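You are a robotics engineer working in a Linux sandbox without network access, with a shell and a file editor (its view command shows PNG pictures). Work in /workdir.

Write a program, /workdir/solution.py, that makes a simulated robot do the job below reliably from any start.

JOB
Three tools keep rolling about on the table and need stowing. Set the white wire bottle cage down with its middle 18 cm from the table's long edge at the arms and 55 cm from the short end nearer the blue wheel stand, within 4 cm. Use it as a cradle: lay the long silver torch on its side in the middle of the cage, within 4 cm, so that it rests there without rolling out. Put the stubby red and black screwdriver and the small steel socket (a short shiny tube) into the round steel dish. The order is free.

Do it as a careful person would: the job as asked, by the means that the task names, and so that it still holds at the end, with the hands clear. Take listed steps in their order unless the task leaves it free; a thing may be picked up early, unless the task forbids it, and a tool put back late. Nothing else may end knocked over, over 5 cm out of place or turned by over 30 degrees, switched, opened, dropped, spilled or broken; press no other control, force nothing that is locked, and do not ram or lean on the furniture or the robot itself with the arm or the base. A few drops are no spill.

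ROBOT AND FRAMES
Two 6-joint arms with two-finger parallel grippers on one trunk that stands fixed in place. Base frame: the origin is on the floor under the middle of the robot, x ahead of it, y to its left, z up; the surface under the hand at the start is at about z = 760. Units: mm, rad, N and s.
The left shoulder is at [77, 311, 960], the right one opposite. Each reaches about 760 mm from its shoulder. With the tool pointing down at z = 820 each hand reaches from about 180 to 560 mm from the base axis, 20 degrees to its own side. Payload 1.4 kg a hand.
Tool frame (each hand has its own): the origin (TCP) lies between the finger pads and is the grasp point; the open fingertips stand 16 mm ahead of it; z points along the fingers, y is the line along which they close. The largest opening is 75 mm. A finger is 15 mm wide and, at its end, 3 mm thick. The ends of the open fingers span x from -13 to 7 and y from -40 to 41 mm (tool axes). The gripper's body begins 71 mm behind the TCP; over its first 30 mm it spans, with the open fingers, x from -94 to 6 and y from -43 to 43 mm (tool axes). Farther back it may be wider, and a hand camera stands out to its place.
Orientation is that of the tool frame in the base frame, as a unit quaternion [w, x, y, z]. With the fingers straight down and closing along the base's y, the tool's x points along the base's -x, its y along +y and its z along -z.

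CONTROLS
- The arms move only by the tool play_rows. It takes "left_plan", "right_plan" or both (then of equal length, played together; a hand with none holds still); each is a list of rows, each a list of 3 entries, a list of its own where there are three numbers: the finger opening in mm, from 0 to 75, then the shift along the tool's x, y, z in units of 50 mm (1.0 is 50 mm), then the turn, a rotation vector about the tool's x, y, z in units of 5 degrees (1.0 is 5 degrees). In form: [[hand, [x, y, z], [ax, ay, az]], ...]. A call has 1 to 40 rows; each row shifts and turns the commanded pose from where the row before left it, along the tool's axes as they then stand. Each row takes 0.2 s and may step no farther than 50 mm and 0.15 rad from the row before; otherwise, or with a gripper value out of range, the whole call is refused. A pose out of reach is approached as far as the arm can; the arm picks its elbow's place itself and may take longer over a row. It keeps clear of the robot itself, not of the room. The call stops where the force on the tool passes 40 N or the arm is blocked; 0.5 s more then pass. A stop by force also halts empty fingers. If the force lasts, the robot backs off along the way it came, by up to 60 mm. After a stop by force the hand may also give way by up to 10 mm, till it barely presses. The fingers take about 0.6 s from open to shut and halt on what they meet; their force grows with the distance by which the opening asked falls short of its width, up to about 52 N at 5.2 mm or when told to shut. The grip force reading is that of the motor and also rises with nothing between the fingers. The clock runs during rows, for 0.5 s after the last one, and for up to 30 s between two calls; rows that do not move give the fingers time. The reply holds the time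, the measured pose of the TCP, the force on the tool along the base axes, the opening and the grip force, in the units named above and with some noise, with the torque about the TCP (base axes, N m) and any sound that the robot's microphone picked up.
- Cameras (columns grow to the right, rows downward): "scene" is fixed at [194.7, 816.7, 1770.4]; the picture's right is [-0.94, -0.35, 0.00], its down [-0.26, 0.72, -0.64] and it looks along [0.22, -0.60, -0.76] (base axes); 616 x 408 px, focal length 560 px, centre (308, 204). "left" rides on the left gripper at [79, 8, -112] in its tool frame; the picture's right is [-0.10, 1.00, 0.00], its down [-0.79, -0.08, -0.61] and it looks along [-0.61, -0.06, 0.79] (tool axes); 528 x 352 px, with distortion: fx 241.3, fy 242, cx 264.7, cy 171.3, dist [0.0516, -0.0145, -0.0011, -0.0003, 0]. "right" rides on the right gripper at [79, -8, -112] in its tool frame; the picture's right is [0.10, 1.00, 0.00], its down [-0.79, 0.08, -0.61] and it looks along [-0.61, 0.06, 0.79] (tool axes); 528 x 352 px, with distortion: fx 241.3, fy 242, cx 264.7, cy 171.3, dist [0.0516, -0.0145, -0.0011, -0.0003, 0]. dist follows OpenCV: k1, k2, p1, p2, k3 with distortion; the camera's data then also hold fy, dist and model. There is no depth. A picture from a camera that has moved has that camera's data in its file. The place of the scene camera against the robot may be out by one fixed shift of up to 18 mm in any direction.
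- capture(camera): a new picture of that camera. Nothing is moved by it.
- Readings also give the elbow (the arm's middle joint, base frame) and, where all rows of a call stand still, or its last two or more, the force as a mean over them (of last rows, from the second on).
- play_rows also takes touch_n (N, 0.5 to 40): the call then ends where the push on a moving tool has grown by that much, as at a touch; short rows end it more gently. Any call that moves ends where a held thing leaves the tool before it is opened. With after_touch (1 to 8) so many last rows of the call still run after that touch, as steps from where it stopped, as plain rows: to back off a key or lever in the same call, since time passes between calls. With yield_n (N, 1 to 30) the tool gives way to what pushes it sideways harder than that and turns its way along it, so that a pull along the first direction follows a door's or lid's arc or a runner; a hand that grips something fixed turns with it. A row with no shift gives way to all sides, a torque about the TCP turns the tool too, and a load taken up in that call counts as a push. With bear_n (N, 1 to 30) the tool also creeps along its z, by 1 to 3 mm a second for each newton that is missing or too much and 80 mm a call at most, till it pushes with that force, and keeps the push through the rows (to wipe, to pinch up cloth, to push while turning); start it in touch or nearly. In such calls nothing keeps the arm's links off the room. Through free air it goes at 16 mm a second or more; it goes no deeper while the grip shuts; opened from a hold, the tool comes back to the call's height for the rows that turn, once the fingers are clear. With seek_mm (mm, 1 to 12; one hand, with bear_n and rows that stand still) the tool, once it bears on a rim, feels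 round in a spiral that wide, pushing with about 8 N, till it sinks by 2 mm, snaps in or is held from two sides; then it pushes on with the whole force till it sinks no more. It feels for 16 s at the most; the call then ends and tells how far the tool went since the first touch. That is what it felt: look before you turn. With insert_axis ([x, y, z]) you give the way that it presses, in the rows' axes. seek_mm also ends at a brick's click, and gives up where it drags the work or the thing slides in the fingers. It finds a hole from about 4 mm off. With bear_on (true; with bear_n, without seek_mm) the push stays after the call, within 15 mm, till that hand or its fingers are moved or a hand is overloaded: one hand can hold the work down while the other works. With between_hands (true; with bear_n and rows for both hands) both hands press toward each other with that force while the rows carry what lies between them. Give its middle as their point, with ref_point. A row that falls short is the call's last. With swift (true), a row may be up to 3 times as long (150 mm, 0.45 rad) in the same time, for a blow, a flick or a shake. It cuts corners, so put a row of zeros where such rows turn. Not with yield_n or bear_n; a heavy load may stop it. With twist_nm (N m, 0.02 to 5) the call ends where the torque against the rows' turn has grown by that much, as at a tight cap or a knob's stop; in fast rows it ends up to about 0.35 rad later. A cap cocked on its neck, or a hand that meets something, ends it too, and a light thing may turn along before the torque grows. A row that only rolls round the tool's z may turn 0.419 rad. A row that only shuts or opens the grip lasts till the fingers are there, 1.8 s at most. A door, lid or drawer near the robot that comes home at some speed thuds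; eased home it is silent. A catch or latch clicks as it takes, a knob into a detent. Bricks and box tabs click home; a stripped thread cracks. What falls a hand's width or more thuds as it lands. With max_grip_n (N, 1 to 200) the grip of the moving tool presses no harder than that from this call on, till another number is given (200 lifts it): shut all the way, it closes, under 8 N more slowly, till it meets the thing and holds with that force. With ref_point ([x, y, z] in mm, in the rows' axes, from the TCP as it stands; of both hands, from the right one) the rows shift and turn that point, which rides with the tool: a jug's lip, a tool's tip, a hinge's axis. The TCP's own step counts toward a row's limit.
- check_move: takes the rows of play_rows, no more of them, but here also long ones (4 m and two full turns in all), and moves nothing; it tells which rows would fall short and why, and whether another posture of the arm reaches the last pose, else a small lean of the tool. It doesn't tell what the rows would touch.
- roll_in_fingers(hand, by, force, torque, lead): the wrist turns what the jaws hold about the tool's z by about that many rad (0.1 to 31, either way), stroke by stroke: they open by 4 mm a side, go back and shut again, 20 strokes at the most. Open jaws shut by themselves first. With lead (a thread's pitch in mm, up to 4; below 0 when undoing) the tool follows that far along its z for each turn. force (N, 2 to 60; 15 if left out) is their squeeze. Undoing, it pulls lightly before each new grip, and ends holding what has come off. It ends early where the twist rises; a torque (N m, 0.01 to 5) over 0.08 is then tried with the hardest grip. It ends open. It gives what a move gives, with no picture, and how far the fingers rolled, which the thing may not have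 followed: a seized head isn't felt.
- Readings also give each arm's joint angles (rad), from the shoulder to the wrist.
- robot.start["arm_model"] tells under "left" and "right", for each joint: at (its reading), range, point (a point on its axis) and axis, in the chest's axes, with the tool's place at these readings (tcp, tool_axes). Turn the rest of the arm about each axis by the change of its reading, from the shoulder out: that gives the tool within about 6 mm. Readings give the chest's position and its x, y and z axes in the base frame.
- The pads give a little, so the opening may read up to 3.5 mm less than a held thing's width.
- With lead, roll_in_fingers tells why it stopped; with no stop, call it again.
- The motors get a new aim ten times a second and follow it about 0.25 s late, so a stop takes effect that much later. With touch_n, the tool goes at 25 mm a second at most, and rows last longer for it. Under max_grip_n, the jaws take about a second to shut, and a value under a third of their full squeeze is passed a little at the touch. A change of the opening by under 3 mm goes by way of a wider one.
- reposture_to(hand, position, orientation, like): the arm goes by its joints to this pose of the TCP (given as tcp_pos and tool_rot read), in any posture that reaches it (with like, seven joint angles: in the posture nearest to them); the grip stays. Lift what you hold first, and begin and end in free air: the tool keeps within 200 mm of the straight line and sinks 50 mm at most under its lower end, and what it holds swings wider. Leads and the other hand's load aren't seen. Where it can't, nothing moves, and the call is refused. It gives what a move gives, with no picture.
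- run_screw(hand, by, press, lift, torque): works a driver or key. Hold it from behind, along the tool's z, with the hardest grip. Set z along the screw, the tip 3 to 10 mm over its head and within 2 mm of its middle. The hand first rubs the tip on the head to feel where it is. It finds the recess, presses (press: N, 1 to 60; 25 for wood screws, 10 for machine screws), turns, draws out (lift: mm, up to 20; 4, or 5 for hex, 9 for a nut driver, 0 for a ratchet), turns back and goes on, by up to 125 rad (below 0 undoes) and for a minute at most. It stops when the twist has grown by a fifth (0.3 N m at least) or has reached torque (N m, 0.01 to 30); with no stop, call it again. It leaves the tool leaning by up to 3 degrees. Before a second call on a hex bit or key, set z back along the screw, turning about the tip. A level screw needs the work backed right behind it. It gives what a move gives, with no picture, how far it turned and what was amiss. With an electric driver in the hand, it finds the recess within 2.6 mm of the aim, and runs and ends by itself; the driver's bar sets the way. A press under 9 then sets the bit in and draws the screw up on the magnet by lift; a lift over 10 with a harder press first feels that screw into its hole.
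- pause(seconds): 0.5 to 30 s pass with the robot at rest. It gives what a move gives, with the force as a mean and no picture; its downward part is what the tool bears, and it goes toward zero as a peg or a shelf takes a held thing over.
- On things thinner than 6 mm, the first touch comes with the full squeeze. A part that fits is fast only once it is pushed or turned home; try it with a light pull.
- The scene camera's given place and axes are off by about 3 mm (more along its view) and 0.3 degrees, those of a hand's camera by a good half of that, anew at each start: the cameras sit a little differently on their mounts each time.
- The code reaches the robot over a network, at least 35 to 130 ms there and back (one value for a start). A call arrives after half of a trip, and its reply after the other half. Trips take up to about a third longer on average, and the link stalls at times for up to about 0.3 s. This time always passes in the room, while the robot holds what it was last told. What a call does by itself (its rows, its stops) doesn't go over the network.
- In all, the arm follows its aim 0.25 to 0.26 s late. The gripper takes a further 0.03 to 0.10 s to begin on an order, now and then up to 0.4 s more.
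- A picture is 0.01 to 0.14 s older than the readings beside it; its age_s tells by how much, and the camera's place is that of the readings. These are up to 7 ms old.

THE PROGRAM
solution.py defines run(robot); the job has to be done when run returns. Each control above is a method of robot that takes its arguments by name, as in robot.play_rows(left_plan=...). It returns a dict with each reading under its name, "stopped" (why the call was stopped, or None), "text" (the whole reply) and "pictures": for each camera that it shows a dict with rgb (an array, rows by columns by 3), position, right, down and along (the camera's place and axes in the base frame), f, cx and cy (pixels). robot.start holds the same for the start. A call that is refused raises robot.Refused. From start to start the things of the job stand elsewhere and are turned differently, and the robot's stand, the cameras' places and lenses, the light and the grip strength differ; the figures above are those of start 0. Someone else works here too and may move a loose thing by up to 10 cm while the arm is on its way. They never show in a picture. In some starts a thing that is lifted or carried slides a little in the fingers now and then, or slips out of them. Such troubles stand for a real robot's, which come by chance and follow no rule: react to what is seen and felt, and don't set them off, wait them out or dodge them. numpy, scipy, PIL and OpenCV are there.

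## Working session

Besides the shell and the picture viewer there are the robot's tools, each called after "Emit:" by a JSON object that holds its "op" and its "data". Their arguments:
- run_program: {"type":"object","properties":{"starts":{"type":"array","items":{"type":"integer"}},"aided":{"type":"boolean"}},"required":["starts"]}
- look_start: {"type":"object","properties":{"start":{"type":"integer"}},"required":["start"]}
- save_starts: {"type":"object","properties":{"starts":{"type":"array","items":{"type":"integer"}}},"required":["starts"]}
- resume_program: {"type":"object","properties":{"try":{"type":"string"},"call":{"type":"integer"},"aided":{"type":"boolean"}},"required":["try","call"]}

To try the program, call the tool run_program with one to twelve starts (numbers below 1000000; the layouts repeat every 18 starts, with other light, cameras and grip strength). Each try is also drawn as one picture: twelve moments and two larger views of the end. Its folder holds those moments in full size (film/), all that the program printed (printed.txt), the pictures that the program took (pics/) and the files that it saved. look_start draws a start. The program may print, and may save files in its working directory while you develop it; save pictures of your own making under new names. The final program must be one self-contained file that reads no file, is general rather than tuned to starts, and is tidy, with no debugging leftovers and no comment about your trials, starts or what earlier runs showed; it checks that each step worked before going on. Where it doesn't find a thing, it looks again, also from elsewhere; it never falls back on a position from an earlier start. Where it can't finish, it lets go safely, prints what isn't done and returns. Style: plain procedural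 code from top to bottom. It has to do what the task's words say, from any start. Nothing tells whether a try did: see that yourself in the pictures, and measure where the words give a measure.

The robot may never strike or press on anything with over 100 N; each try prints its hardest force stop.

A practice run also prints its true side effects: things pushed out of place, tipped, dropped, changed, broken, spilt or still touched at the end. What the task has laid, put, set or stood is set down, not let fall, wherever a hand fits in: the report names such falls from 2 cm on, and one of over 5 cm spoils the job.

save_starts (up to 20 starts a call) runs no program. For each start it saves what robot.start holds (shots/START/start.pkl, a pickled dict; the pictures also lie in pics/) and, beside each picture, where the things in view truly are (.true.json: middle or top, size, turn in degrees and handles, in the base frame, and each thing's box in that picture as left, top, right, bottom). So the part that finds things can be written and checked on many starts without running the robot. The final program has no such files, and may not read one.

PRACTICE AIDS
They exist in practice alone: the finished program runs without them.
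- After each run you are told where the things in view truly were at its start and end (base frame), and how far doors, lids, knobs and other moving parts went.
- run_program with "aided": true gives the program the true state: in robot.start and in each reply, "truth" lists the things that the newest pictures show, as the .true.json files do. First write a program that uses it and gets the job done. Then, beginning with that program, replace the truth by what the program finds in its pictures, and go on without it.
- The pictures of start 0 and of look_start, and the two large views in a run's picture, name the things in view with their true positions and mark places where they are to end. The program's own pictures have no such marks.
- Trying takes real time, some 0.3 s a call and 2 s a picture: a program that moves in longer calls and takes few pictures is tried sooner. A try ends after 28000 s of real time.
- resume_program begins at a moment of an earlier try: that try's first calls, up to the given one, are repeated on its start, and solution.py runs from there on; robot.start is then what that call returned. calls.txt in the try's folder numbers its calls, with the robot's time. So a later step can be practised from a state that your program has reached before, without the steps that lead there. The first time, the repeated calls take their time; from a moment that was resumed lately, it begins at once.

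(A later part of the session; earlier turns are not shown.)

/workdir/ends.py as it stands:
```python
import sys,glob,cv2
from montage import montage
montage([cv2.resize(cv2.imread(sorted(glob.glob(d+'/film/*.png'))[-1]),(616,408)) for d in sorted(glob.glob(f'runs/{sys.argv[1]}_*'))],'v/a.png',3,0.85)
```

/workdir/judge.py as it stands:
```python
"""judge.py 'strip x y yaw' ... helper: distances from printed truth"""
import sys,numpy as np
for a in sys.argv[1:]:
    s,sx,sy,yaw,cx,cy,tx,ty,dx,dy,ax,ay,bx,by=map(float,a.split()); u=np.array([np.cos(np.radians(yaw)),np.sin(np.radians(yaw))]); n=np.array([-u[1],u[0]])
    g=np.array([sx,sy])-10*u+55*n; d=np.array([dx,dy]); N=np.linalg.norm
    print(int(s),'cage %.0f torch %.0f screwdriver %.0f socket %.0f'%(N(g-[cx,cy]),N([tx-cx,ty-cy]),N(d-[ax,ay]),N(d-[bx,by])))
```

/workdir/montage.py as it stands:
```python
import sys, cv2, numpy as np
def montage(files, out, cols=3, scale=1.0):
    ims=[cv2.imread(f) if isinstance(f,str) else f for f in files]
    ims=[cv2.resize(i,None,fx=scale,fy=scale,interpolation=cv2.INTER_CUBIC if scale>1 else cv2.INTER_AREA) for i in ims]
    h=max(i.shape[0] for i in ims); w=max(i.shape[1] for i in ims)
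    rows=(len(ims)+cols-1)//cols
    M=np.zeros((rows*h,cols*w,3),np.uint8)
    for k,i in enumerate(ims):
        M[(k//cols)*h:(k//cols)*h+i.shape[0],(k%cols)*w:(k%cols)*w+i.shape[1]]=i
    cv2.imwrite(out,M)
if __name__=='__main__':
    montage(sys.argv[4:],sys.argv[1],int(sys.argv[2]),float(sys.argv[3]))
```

View /workdir/v/a.png

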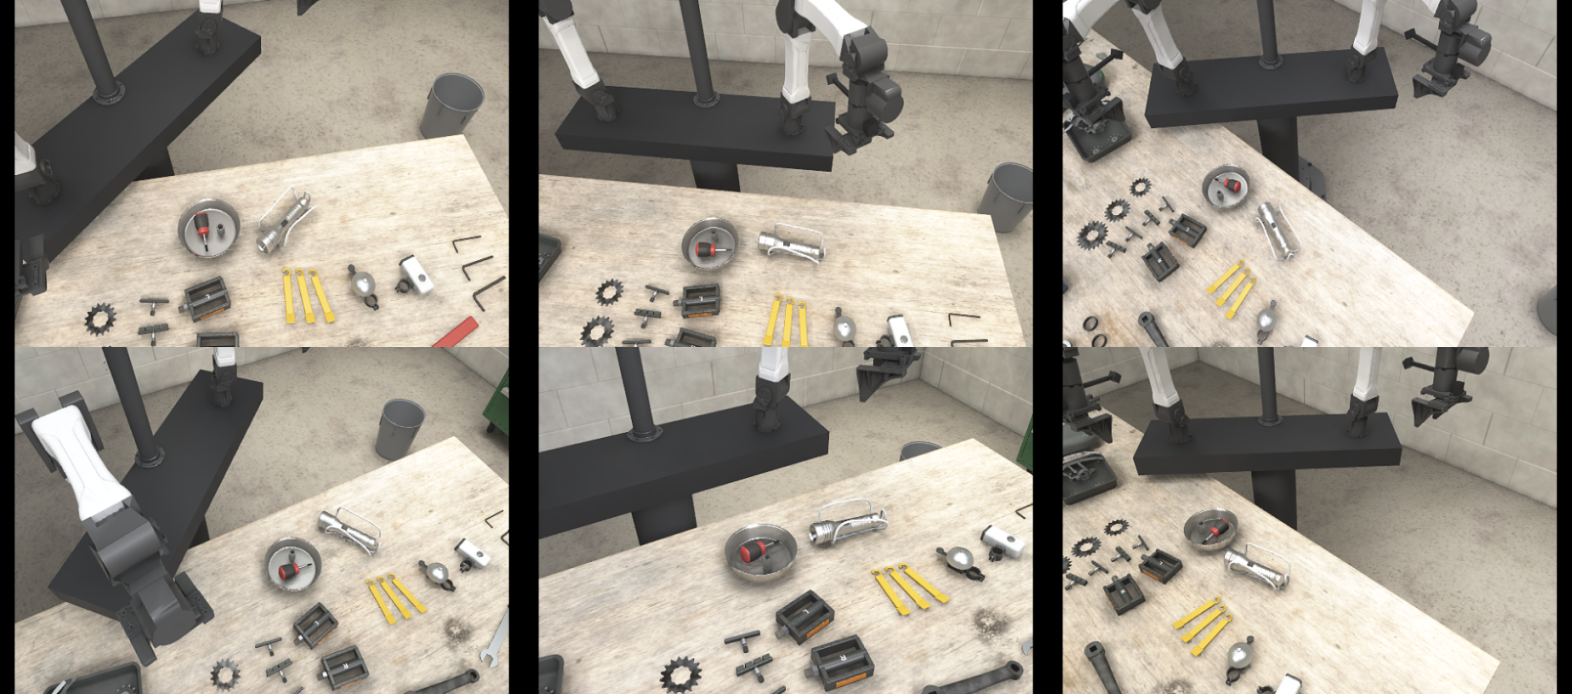

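Emit:
{"op": "run_program", "data": {"starts": [233,234,235,236,237,238]}}

```text
start 233: the program ran to its end; ended at 309 s after 164 calls; force stops 0; side effects: none; picture: runs/034_start233/film.png
truly, at the start (base frame, mm): bottle cage middle [252.0, 577.0, 794.0], turned -42.0 degrees; table front strip top [315.0, 390.0, 760.0], turned -90.0 degrees; torch middle [250.0, 350.0, 782.0], turned -90.0 degrees; stubby screwdriver middle [248.0, 35.0, 776.0], turned -121.0 degrees; parts dish top [363.0, 176.0, 774.0], turned 92.0 degrees; 13 mm socket middle [324.0, -34.0, 774.0], turned 22.0 degrees; steel parts dish middle [363.0, 176.0, 781.0], turned 92.0 degrees; worn brake pad middle [526.0, 57.0, 765.0], turned -100.0 degrees; 16-tooth sprocket middle [530.0, -60.0, 761.0], turned -90.0 degrees; tyre lever middle [548.0, 362.0, 764.0], turned -6.0 degrees; tyre lever middle [554.0, 399.0, 764.0], turned 1.0 degrees; bell lever middle [526.0, 518.0, 777.0], turned to -0.0 degrees (shut 0.0, open 20.0); left pedal spindle middle [542.0, 125.0, 772.0], turned to -0.0 degrees (shut 0.0, open 360.0); tyre lever middle [560.0, 435.0, 764.0], turned 8.0 degrees; left pedal middle [530.0, 180.0, 772.0], turned -78.0 degrees; new brake pad middle [585.0, 56.0, 765.0], turned -91.0 degrees
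truly, at the end (base frame, mm): bottle cage middle [368.0, 403.0, 794.0], turned -59.0 degrees; table front strip top [315.0, 390.0, 760.0], turned -90.0 degrees; torch middle [380.0, 384.0, 787.0], turned -60.0 degrees; stubby screwdriver middle [371.0, 161.0, 790.0], turned -121.0 degrees; parts dish top [363.0, 176.0, 774.0], turned 92.0 degrees; 13 mm socket middle [331.0, 175.0, 788.0], turned 20.0 degrees; derailleur cage middle [472.0, -410.0, 806.0], slid to -0.0 (shut 0.0, open 12.0); saddle middle [479.0, -570.0, 793.0], turned -167.0 degrees; derailleur clamp band middle [486.0, -349.0, 790.0], turned to 0.0 degrees (shut 0.0, open 100.0); front derailleur middle [486.0, -376.0, 782.0], turned -90.0 degrees; gear tray middle [491.0, -340.0, 777.0], turned 170.0 degrees; jockey wheel middle [474.0, -276.0, 767.0], turned -70.0 degrees; bell lever middle [526.0, 518.0, 777.0], turned to -0.0 degrees (shut 0.0, open 20.0); steel parts dish middle [363.0, 176.0, 781.0], turned 92.0 degrees; tyre lever middle [554.0, 399.0, 764.0], turned 1.0 degrees; bicycle bell middle [574.0, 535.0, 782.0], turned -70.0 degrees
truly, parts that move: bell lever turns from 0 (shut) to 20 (open) degrees: -0 at the start, -0 to -0 on the way, -0 at the end; left pedal spindle turns from 0 (shut) to 360 (open) degrees: -0 at the start, -0 to -0 on the way, -0 at the end; derailleur cage slides from 0 (shut) to 12 (open) mm: -0 at the start, -0 to -0 on the way, -0 at the end; derailleur clamp band turns from 0 (shut) to 100 (open) degrees: 0 at the start, 0 to 0 on the way, 0 at the end; derailleur cable arm turns from 0 (shut) to 25 (open) degrees: -0 at the start, -0 to -0 on the way, -0 at the end; lamp key slides from 0 (shut) to 2 (open) mm: -0 at the start, -0 to -0 on the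 way, -0 at the end; right pedal spindle turns from 0 (shut) to 360 (open) degrees: -0 at the start, -0 to -0 on the way, -0 at the end

start 234: the program ran to its end; ended at 315 s after 175 calls; force stops 0; side effects: none; picture: runs/034_start234/film.png
truly, at the start (base frame, mm): bottle cage middle [722.0, 216.0, 794.0], turned 103.0 degrees; table front strip top [534.0, 18.0, 760.0], turned -135.0 degrees; torch middle [400.0, 18.0, 782.0], turned -145.0 degrees; stubby screwdriver middle [278.0, -117.0, 776.0], turned -70.0 degrees; parts dish top [472.0, -152.0, 774.0], turned -45.0 degrees; 13 mm socket middle [354.0, -214.0, 774.0], turned 31.0 degrees; steel parts dish middle [472.0, -152.0, 781.0], turned -45.0 degrees; worn brake pad middle [448.0, -367.0, 765.0], turned -145.0 degrees; left pedal middle [537.0, -283.0, 772.0], turned -123.0 degrees; left pedal spindle middle [507.0, -330.0, 772.0], turned to -0.0 degrees (shut 0.0, open 360.0); new brake pad middle [489.0, -409.0, 765.0], turned -136.0 degrees; 16-tooth sprocket middle [368.0, -452.0, 761.0], turned -135.0 degrees; right pedal spindle middle [578.0, -387.0, 772.0], turned to -0.0 degrees (shut 0.0, open 360.0); right pedal middle [622.0, -353.0, 772.0], turned -143.0 degrees; worn brake pad middle [533.0, -456.0, 765.0], turned -127.0 degrees; tyre lever middle [679.0, -167.0, 764.0], turned -51.0 degrees
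truly, at the end (base frame, mm): bottle cage middle [583.0, -12.0, 794.0], turned -179.0 degrees; table front strip top [534.0, 18.0, 760.0], turned -135.0 degrees; torch middle [559.0, -13.0, 786.0], turned -180.0 degrees; stubby screwdriver middle [487.0, -154.0, 790.0], turned -78.0 degrees; parts dish top [472.0, -152.0, 774.0], turned -45.0 degrees; 13 mm socket middle [445.0, -169.0, 788.0], turned 31.0 degrees; 16-tooth sprocket middle [368.0, -452.0, 761.0], turned -135.0 degrees; jockey wheel middle [176.0, -565.0, 767.0], turned -115.0 degrees; 18-tooth sprocket middle [442.0, -513.0, 761.0], turned -115.0 degrees; jockey wheel middle [221.0, -620.0, 767.0], turned -135.0 degrees; worn brake pad middle [448.0, -367.0, 765.0], turned -145.0 degrees; new brake pad middle [489.0, -409.0, 765.0], turned -136.0 degrees; derailleur clamp band middle [133.0, -626.0, 790.0], turned to 0.0 degrees (shut 0.0, open 100.0); gear tray middle [142.0, -623.0, 777.0], turned 125.0 degrees; worn brake pad middle [533.0, -456.0, 765.0], turned -127.0 degrees; left pedal spindle middle [507.0, -330.0, 772.0], turned to -0.0 degrees (shut 0.0, open 360.0)
truly, parts that move: left pedal spindle turns from 0 (shut) to 360 (open) degrees: -0 at the start, -0 to -0 on the way, -0 at the end; right pedal spindle turns from 0 (shut) to 360 (open) degrees: -0 at the start, -0 to -0 on the way, -0 at the end; bell lever turns from 0 (shut) to 20 (open) degrees: -0 at the start, -0 to -0 on the way, -0 at the end; derailleur clamp band turns from 0 (shut) to 100 (open) degrees: 0 at the start, 0 to 0 on the way, 0 at the end; derailleur cage slides from 0 (shut) to 12 (open) mm: -0 at the start, -0 to -0 on the way, -0 at the end; lamp key slides from 0 (shut) to 2 (open) mm: -0 at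 the start, -0 to -0 on the way, -0 at the end

start 235: the program ran to its end; ended at 326 s after 172 calls; force stops 0; side effects: none; picture: runs/034_start235/film.png
truly, at the start (base frame, mm): bottle cage middle [761.0, 208.0, 794.0], turned -124.0 degrees; table front strip top [569.0, 53.0, 760.0], turned -135.0 degrees; torch middle [495.0, 71.0, 782.0], turned -135.0 degrees; stubby screwdriver middle [344.0, -52.0, 776.0], turned 17.0 degrees; parts dish top [480.0, -134.0, 774.0], turned -143.0 degrees; 13 mm socket middle [267.0, -128.0, 774.0], turned -23.0 degrees; steel parts dish middle [480.0, -134.0, 781.0], turned -143.0 degrees; worn brake pad middle [483.0, -331.0, 765.0], turned -145.0 degrees; left pedal spindle middle [542.0, -294.0, 772.0], turned to -0.0 degrees (shut 0.0, open 360.0); left pedal middle [573.0, -247.0, 772.0], turned -123.0 degrees; 16-tooth sprocket middle [403.0, -417.0, 761.0], turned -135.0 degrees; new brake pad middle [524.0, -374.0, 765.0], turned -136.0 degrees
truly, at the end (base frame, mm): bottle cage middle [615.0, 15.0, 794.0], turned -169.0 degrees; table front strip top [569.0, 53.0, 760.0], turned -135.0 degrees; torch middle [593.0, 10.0, 786.0], turned -169.0 degrees; stubby screwdriver middle [497.0, -146.0, 790.0], turned 42.0 degrees; parts dish top [480.0, -133.0, 774.0], turned -144.0 degrees; 13 mm socket middle [469.0, -106.0, 788.0], turned -12.0 degrees; jockey wheel middle [211.0, -530.0, 767.0], turned -115.0 degrees; 16-tooth sprocket middle [403.0, -417.0, 761.0], turned -135.0 degrees; jockey wheel middle [256.0, -584.0, 767.0], turned -135.0 degrees; derailleur clamp band middle [168.0, -591.0, 790.0], turned to 0.0 degrees (shut 0.0, open 100.0); gear tray middle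 [178.0, -587.0, 777.0], turned 125.0 degrees; derailleur cage middle [114.0, -624.0, 806.0], slid to -0.0 (shut 0.0, open 12.0); front derailleur middle [149.0, -610.0, 782.0], turned -135.0 degrees; 18-tooth sprocket middle [477.0, -477.0, 761.0], turned -115.0 degrees; derailleur cable arm middle [184.0, -690.0, 802.0], turned to -0.0 degrees (shut 0.0, open 25.0); worn brake pad middle [483.0, -331.0, 765.0], turned -145.0 degrees
truly, parts that move: left pedal spindle turns from 0 (shut) to 360 (open) degrees: -0 at the start, -0 to -0 on the way, -0 at the end; bell lever turns from 0 (shut) to 20 (open) degrees: -0 at the start, -0 to -0 on the way, -0 at the end; right pedal spindle turns from 0 (shut) to 360 (open) degrees: -0 at the start, -0 to -0 on the way, -0 at the end; derailleur clamp band turns from 0 (shut) to 100 (open) degrees: 0 at the start, 0 to 0 on the way, 0 at the end; derailleur cable arm turns from 0 (shut) to 25 (open) degrees: -0 at the start, -0 to -0 on the way, -0 at the end; lamp key slides from 0 (shut) to 2 (open) mm: -0 at the start, -0 to -0 on the way, -0 at the end; derailleur cage slides from 0 (shut) to 12 (open) mm: -0 at the start, -0 to -0 on the way, -0 at the end

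start 236: the program ran to its end; ended at 320 s after 159 calls; force stops 0; side effects: none; picture: runs/034_start236/film.png
truly, at the start (base frame, mm): bottle cage middle [466.0, 554.0, 794.0], turned -118.0 degrees; table front strip top [365.0, 340.0, 760.0], turned -90.0 degrees; torch middle [286.0, 286.0, 782.0], turned 79.0 degrees; stubby screwdriver middle [265.0, 125.0, 776.0], turned -105.0 degrees; parts dish top [426.0, 118.0, 774.0], turned 174.0 degrees; 13 mm socket middle [271.0, -96.0, 774.0], turned 122.0 degrees; jockey wheel middle [524.0, -326.0, 767.0], turned -70.0 degrees; derailleur clamp band middle [536.0, -399.0, 790.0], turned to 0.0 degrees (shut 0.0, open 100.0); gear tray middle [541.0, -390.0, 777.0], turned 170.0 degrees; derailleur cage middle [522.0, -460.0, 806.0], slid to -0.0 (shut 0.0, open 12.0); front derailleur middle [536.0, -426.0, 782.0], turned -90.0 degrees; jockey wheel middle [594.0, -332.0, 767.0], turned -90.0 degrees; 16-tooth sprocket middle [580.0, -110.0, 761.0], turned -90.0 degrees; saddle middle [529.0, -620.0, 793.0], turned -167.0 degrees; 18-tooth sprocket middle [675.0, -100.0, 761.0], turned -70.0 degrees; worn brake pad middle [576.0, 7.0, 765.0], turned -100.0 degrees
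truly, at the end (base frame, mm): bottle cage middle [424.0, 347.0, 794.0], turned 131.0 degrees; table front strip top [365.0, 340.0, 760.0], turned -90.0 degrees; torch middle [407.0, 366.0, 786.0], turned 131.0 degrees; stubby screwdriver middle [414.0, 115.0, 790.0], turned -100.0 degrees; parts dish top [426.0, 118.0, 774.0], turned 174.0 degrees; 13 mm socket middle [447.0, 102.0, 788.0], turned -176.0 degrees; derailleur cage middle [522.0, -460.0, 806.0], slid to -0.0 (shut 0.0, open 12.0); derailleur clamp band middle [536.0, -399.0, 790.0], turned to 0.0 degrees (shut 0.0, open 100.0); front derailleur middle [536.0, -426.0, 782.0], turned -90.0 degrees; saddle middle [529.0, -620.0, 793.0], turned -167.0 degrees; gear tray middle [541.0, -390.0, 777.0], turned 170.0 degrees; jockey wheel middle [524.0, -326.0, 767.0], turned -70.0 degrees; bell lever middle [576.0, 468.0, 777.0], turned to -0.0 degrees (shut 0.0, open 20.0); jockey wheel middle [594.0, -332.0, 767.0], turned -90.0 degrees; bicycle bell middle [624.0, 485.0, 782.0], turned -70.0 degrees; tyre lever middle [610.0, 385.0, 764.0], turned 8.0 degrees
truly, parts that move: derailleur clamp band turns from 0 (shut) to 100 (open) degrees: 0 at the start, 0 to 0 on the way, 0 at the end; derailleur cage slides from 0 (shut) to 12 (open) mm: -0 at the start, -0 to -0 on the way, -0 at the end; bell lever turns from 0 (shut) to 20 (open) degrees: -0 at the start, -0 to -0 on the way, -0 at the end; lamp key slides from 0 (shut) to 2 (open) mm: -0 at the start, -0 to -0 on the way, -0 at the end; left pedal spindle turns from 0 (shut) to 360 (open) degrees: -0 at the start, -0 to -0 on the way, -0 at the end; derailleur cable arm turns from 0 (shut) to 25 (open) degrees: -0 at the start, -0 to -0 on the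 way, -0 at the end; right pedal spindle turns from 0 (shut) to 360 (open) degrees: -0 at the start, -0 to -0 on the way, -0 at the end

start 237: the program ran to its end; ended at 300 s after 167 calls; force stops 0; side effects: none; picture: runs/034_start237/film.png
truly, at the start (base frame, mm): bottle cage middle [696.0, 94.0, 794.0], turned 40.0 degrees; table front strip top [534.0, 18.0, 760.0], turned -135.0 degrees; torch middle [424.0, 33.0, 782.0], turned 62.0 degrees; stubby screwdriver middle [317.0, -71.0, 776.0], turned -42.0 degrees; parts dish top [453.0, -158.0, 774.0], turned 27.0 degrees; 13 mm socket middle [271.0, -337.0, 774.0], turned -178.0 degrees; steel parts dish middle [453.0, -158.0, 781.0], turned 27.0 degrees; worn brake pad middle [448.0, -367.0, 765.0], turned -145.0 degrees; left pedal spindle middle [507.0, -330.0, 772.0], turned to -0.0 degrees (shut 0.0, open 360.0); left pedal middle [537.0, -283.0, 772.0], turned -123.0 degrees; 16-tooth sprocket middle [368.0, -452.0, 761.0], turned -135.0 degrees; new brake pad middle [489.0, -409.0, 765.0], turned -136.0 degrees; right pedal spindle middle [578.0, -387.0, 772.0], turned to -0.0 degrees (shut 0.0, open 360.0); worn brake pad middle [533.0, -456.0, 765.0], turned -127.0 degrees; 18-tooth sprocket middle [442.0, -513.0, 761.0], turned -115.0 degrees; right pedal middle [622.0, -353.0, 772.0], turned -143.0 degrees
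truly, at the end (base frame, mm): bottle cage middle [578.0, -17.0, 794.0], turned 83.0 degrees; table front strip top [534.0, 18.0, 760.0], turned -135.0 degrees; torch middle [581.0, 14.0, 784.0], turned 81.0 degrees; stubby screwdriver middle [450.0, -173.0, 790.0], turned -40.0 degrees; parts dish top [453.0, -158.0, 774.0], turned 27.0 degrees; 13 mm socket middle [474.0, -140.0, 788.0], turned 162.0 degrees; 16-tooth sprocket middle [368.0, -452.0, 761.0], turned -135.0 degrees; jockey wheel middle [176.0, -565.0, 767.0], turned -115.0 degrees; jockey wheel middle [221.0, -620.0, 767.0], turned -135.0 degrees; derailleur clamp band middle [133.0, -626.0, 790.0], turned to 0.0 degrees (shut 0.0, open 100.0); 18-tooth sprocket middle [442.0, -513.0, 761.0], turned -115.0 degrees; gear tray middle [142.0, -623.0, 777.0], turned 125.0 degrees; worn brake pad middle [448.0, -367.0, 765.0], turned -145.0 degrees; new brake pad middle [489.0, -409.0, 765.0], turned -136.0 degrees; front derailleur middle [113.0, -645.0, 782.0], turned -135.0 degrees; derailleur cage middle [79.0, -659.0, 806.0], slid to -0.0 (shut 0.0, open 12.0)
truly, parts that move: left pedal spindle turns from 0 (shut) to 360 (open) degrees: -0 at the start, -0 to -0 on the way, -0 at the end; right pedal spindle turns from 0 (shut) to 360 (open) degrees: -0 at the start, -0 to -0 on the way, -0 at the end; bell lever turns from 0 (shut) to 20 (open) degrees: -0 at the start, -0 to -0 on the way, -0 at the end; lamp key slides from 0 (shut) to 2 (open) mm: -0 at the start, -0 to -0 on the way, -0 at the end; derailleur clamp band turns from 0 (shut) to 100 (open) degrees: 0 at the start, 0 to 0 on the way, 0 at the end; derailleur cage slides from 0 (shut) to 12 (open) mm: -0 at the start, -0 to -0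 on the way, -0 at the end

start 238: the program ran to its end; ended at 524 s after 301 calls; force stops 0; side effects: none; picture: runs/034_start238/film.png
truly, at the start (base frame, mm): bottle cage middle [612.0, 167.0, 794.0], turned -59.0 degrees; table front strip top [534.0, 18.0, 760.0], turned -135.0 degrees; torch middle [472.0, 68.0, 782.0], turned 39.0 degrees; stubby screwdriver middle [306.0, -206.0, 776.0], turned -50.0 degrees; parts dish top [443.0, -150.0, 774.0], turned 138.0 degrees; 13 mm socket middle [383.0, -278.0, 774.0], turned 147.0 degrees; steel parts dish middle [443.0, -150.0, 781.0], turned 138.0 degrees; worn brake pad middle [448.0, -367.0, 765.0], turned -145.0 degrees; left pedal middle [537.0, -283.0, 772.0], turned -123.0 degrees; left pedal spindle middle [507.0, -330.0, 772.0], turned to -0.0 degrees (shut 0.0, open 360.0); new brake pad middle [489.0, -409.0, 765.0], turned -136.0 degrees; 16-tooth sprocket middle [368.0, -452.0, 761.0], turned -135.0 degrees; right pedal spindle middle [578.0, -387.0, 772.0], turned to -0.0 degrees (shut 0.0, open 360.0); tyre lever middle [679.0, -167.0, 764.0], turned -51.0 degrees; right pedal middle [622.0, -353.0, 772.0], turned -143.0 degrees; worn brake pad middle [533.0, -456.0, 765.0], turned -127.0 degrees
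truly, at the end (base frame, mm): bottle cage middle [581.0, -14.0, 794.0], turned -156.0 degrees; table front strip top [534.0, 18.0, 760.0], turned -135.0 degrees; torch middle [559.0, -23.0, 786.0], turned -155.0 degrees; stubby screwdriver middle [454.0, -142.0, 790.0], turned -40.0 degrees; parts dish top [443.0, -150.0, 774.0], turned 138.0 degrees; 13 mm socket middle [432.0, -180.0, 788.0], turned 119.0 degrees; 16-tooth sprocket middle [368.0, -452.0, 761.0], turned -135.0 degrees; jockey wheel middle [176.0, -565.0, 767.0], turned -115.0 degrees; jockey wheel middle [221.0, -620.0, 767.0], turned -135.0 degrees; 18-tooth sprocket middle [442.0, -513.0, 761.0], turned -115.0 degrees; worn brake pad middle [448.0, -367.0, 765.0], turned -145.0 degrees; derailleur clamp band middle [133.0, -626.0, 790.0], turned to 0.0 degrees (shut 0.0, open 100.0); new brake pad middle [489.0, -409.0, 765.0], turned -136.0 degrees; gear tray middle [142.0, -623.0, 777.0], turned 125.0 degrees; worn brake pad middle [533.0, -456.0, 765.0], turned -127.0 degrees; left pedal spindle middle [507.0, -330.0, 772.0], turned to -0.0 degrees (shut 0.0, open 360.0)
truly, parts that move: left pedal spindle turns from 0 (shut) to 360 (open) degrees: -0 at the start, -0 to -0 on the way, -0 at the end; right pedal spindle turns from 0 (shut) to 360 (open) degrees: -0 at the start, -0 to -0 on the way, -0 at the end; bell lever turns from 0 (shut) to 20 (open) degrees: -0 at the start, -0 to -0 on the way, -0 at the end; derailleur clamp band turns from 0 (shut) to 100 (open) degrees: 0 at the start, 0 to 0 on the way, 0 at the end; derailleur cage slides from 0 (shut) to 12 (open) mm: -0 at the start, -0 to -0 on the way, -0 at the end
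```

```bash
cd /workdir; cmp solution.py final_033.py && echo same; python judge.py "233 315 390 -90 368 403 380 384 363 176 371 161 331 175" "234 534 18 -135 583 -12 559 -13 472 -152 487 -154 445 -169" "235 569 53 -135 615 15 593 10 480 -133 497 -146 469 -106" "236 365 340 -90 424 347 407 366 426 118 414 115 447 102" "237 534 18 -135 578 -17 581 14 453 -158 450 -173 474 -140" "238 534 18 -135 581 -14 559 -23 443 -150 454 -142 432 -180"; python ends.py 034
```

```text
same
233 cage 4 torch 22 screwdriver 17 socket 32
234 cage 4 torch 24 screwdriver 15 socket 32
235 cage 6 torch 23 screwdriver 21 socket 29
236 cage 5 torch 25 screwdriver 12 socket 26
237 cage 4 torch 31 screwdriver 15 socket 28
238 cage 1 torch 24 screwdriver 14 socket 32
```

View /workdir/v/a.png

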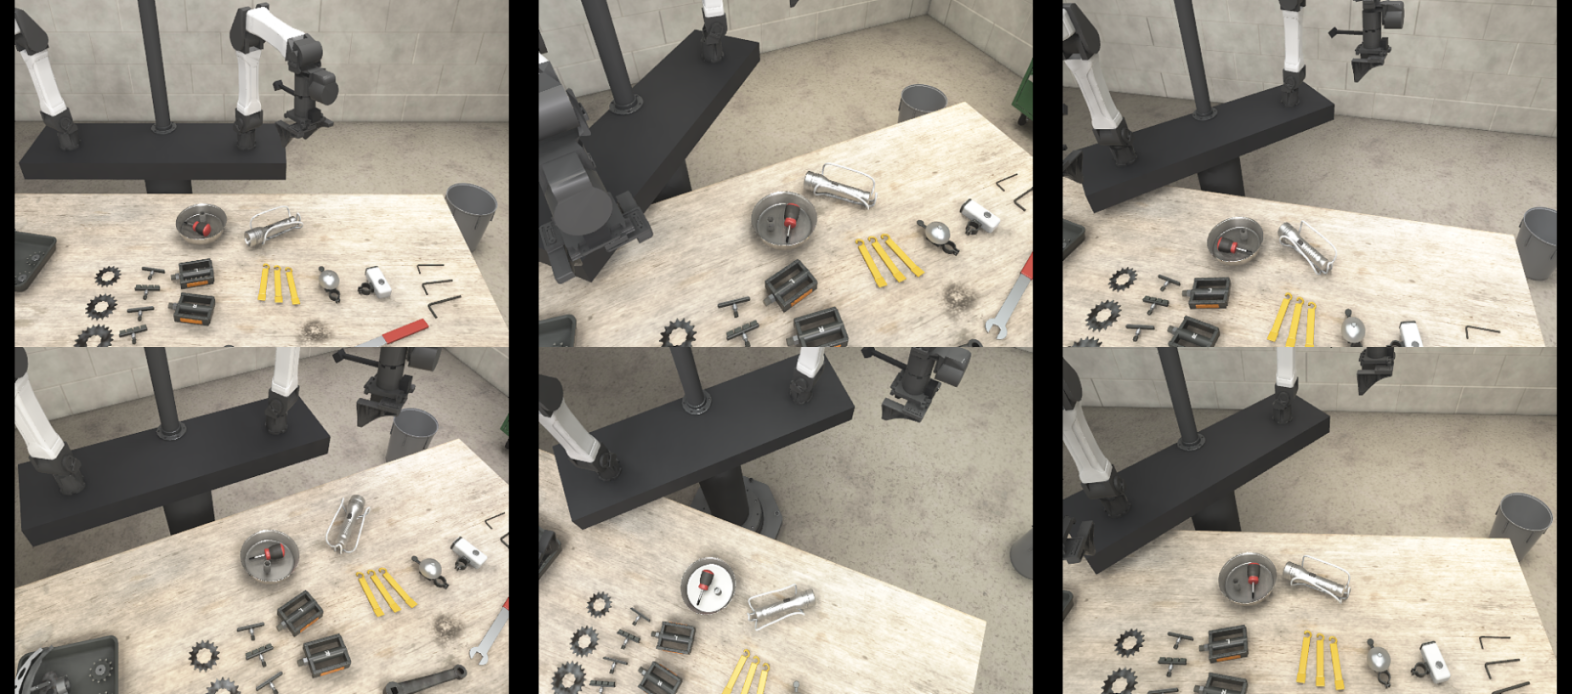

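```bash
cd /workdir && cmp solution.py final_033.py && echo same && wc -l solution.py && python lint.py 2>&1 | tail -5; ls; cat judge.py; cat ends.py
```

```text
same
1969 solution.py
long []
blank3 []
prints ['print(f"Trouble: {mishap}.")', 'print("Not done: nothing is stowed, since no end of the table is seen.")', 'print(f"Not done: the {name} is not seen in its place.")']
[]
Counter({'things': 34, 'views': 15, 'trust': 11, 'table': 10, 'load': 10, 'opening': 10, 'links': 7, 'reading': 7, 'mount': 5, 'errors': 4, 'aim': 4, 'offset': 3, 'robot': 3, 'tried': 3, 'slack': 3, 'searches': 3, 'stand': 3, 'lens': 2})
ba.py
build.sh
calls.py
cam0.py
data
dev.py
devsrc
ends.py
ex1.py
ex2.py
ex_common.py
feat
final_033.py
fitcage.py
fitoff.py
groups.py
judge.py
k0.py
lib0.py
lint.py
mkdata.py
mkgrip.py
mkgrip2.py
montage.py
notes.sh
pics
pics.py
q.py
runs
shots
show.py
solution.py
src
src_027
src_031
start0
sub.py
t.py
t_aim.py
t_aim2.py
t_at.py
t_avg.py
t_beam.py
t_beam2.py
t_beam3.py
t_cagefit.py
t_corner.py
t_corner2.py
t_cover.py
t_crop.py
t_cue.py
t_dbg.py
t_depth.py
t_det.py
t_draw.py
t_dry.py
t_edge.py
t_end.py
t_feat.py
t_gap.py
t_gauge.py
t_grip.py
t_lag.py
t_lead.py
t_learn.py
t_lie.py
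t_links.py
t_look.py
t_map.py
t_moved.py
t_mv2.py
t_neg.py
t_plan.py
t_plan2.py
t_rel.py
t_relink.py
t_relink2.py
t_show.py
t_slips.py
t_stand.py
t_stat.py
t_step.py
t_sum.py
t_table.py
t_table2.py
t_table3.py
t_table4.py
t_torchend.py
t_tune.py
t_w.py
t_worst.py
t_yaws.py
t_zoom.py
truth.py
v
vol.py
"""judge.py 'strip x y yaw' ... helper: distances from printed truth"""
import sys,numpy as np
for a in sys.argv[1:]:
    s,sx,sy,yaw,cx,cy,tx,ty,dx,dy,ax,ay,bx,by=map(float,a.split()); u=np.array([np.cos(np.radians(yaw)),np.sin(np.radians(yaw))]); n=np.array([-u[1],u[0]])
    g=np.array([sx,sy])-10*u+55*n; d=np.array([dx,dy]); N=np.linalg.norm
    print(int(s),'cage %.0f torch %.0f screwdriver %.0f socket %.0f'%(N(g-[cx,cy]),N([tx-cx,ty-cy]),N(d-[ax,ay]),N(d-[bx,by])))
import sys,glob,cv2
from montage import montage
montage([cv2.resize(cv2.imread(sorted(glob.glob(d+'/film/*.png'))[-1]),(616,408)) for d in sorted(glob.glob(f'runs/{sys.argv[1]}_*'))],'v/a.png',3,0.85)
```

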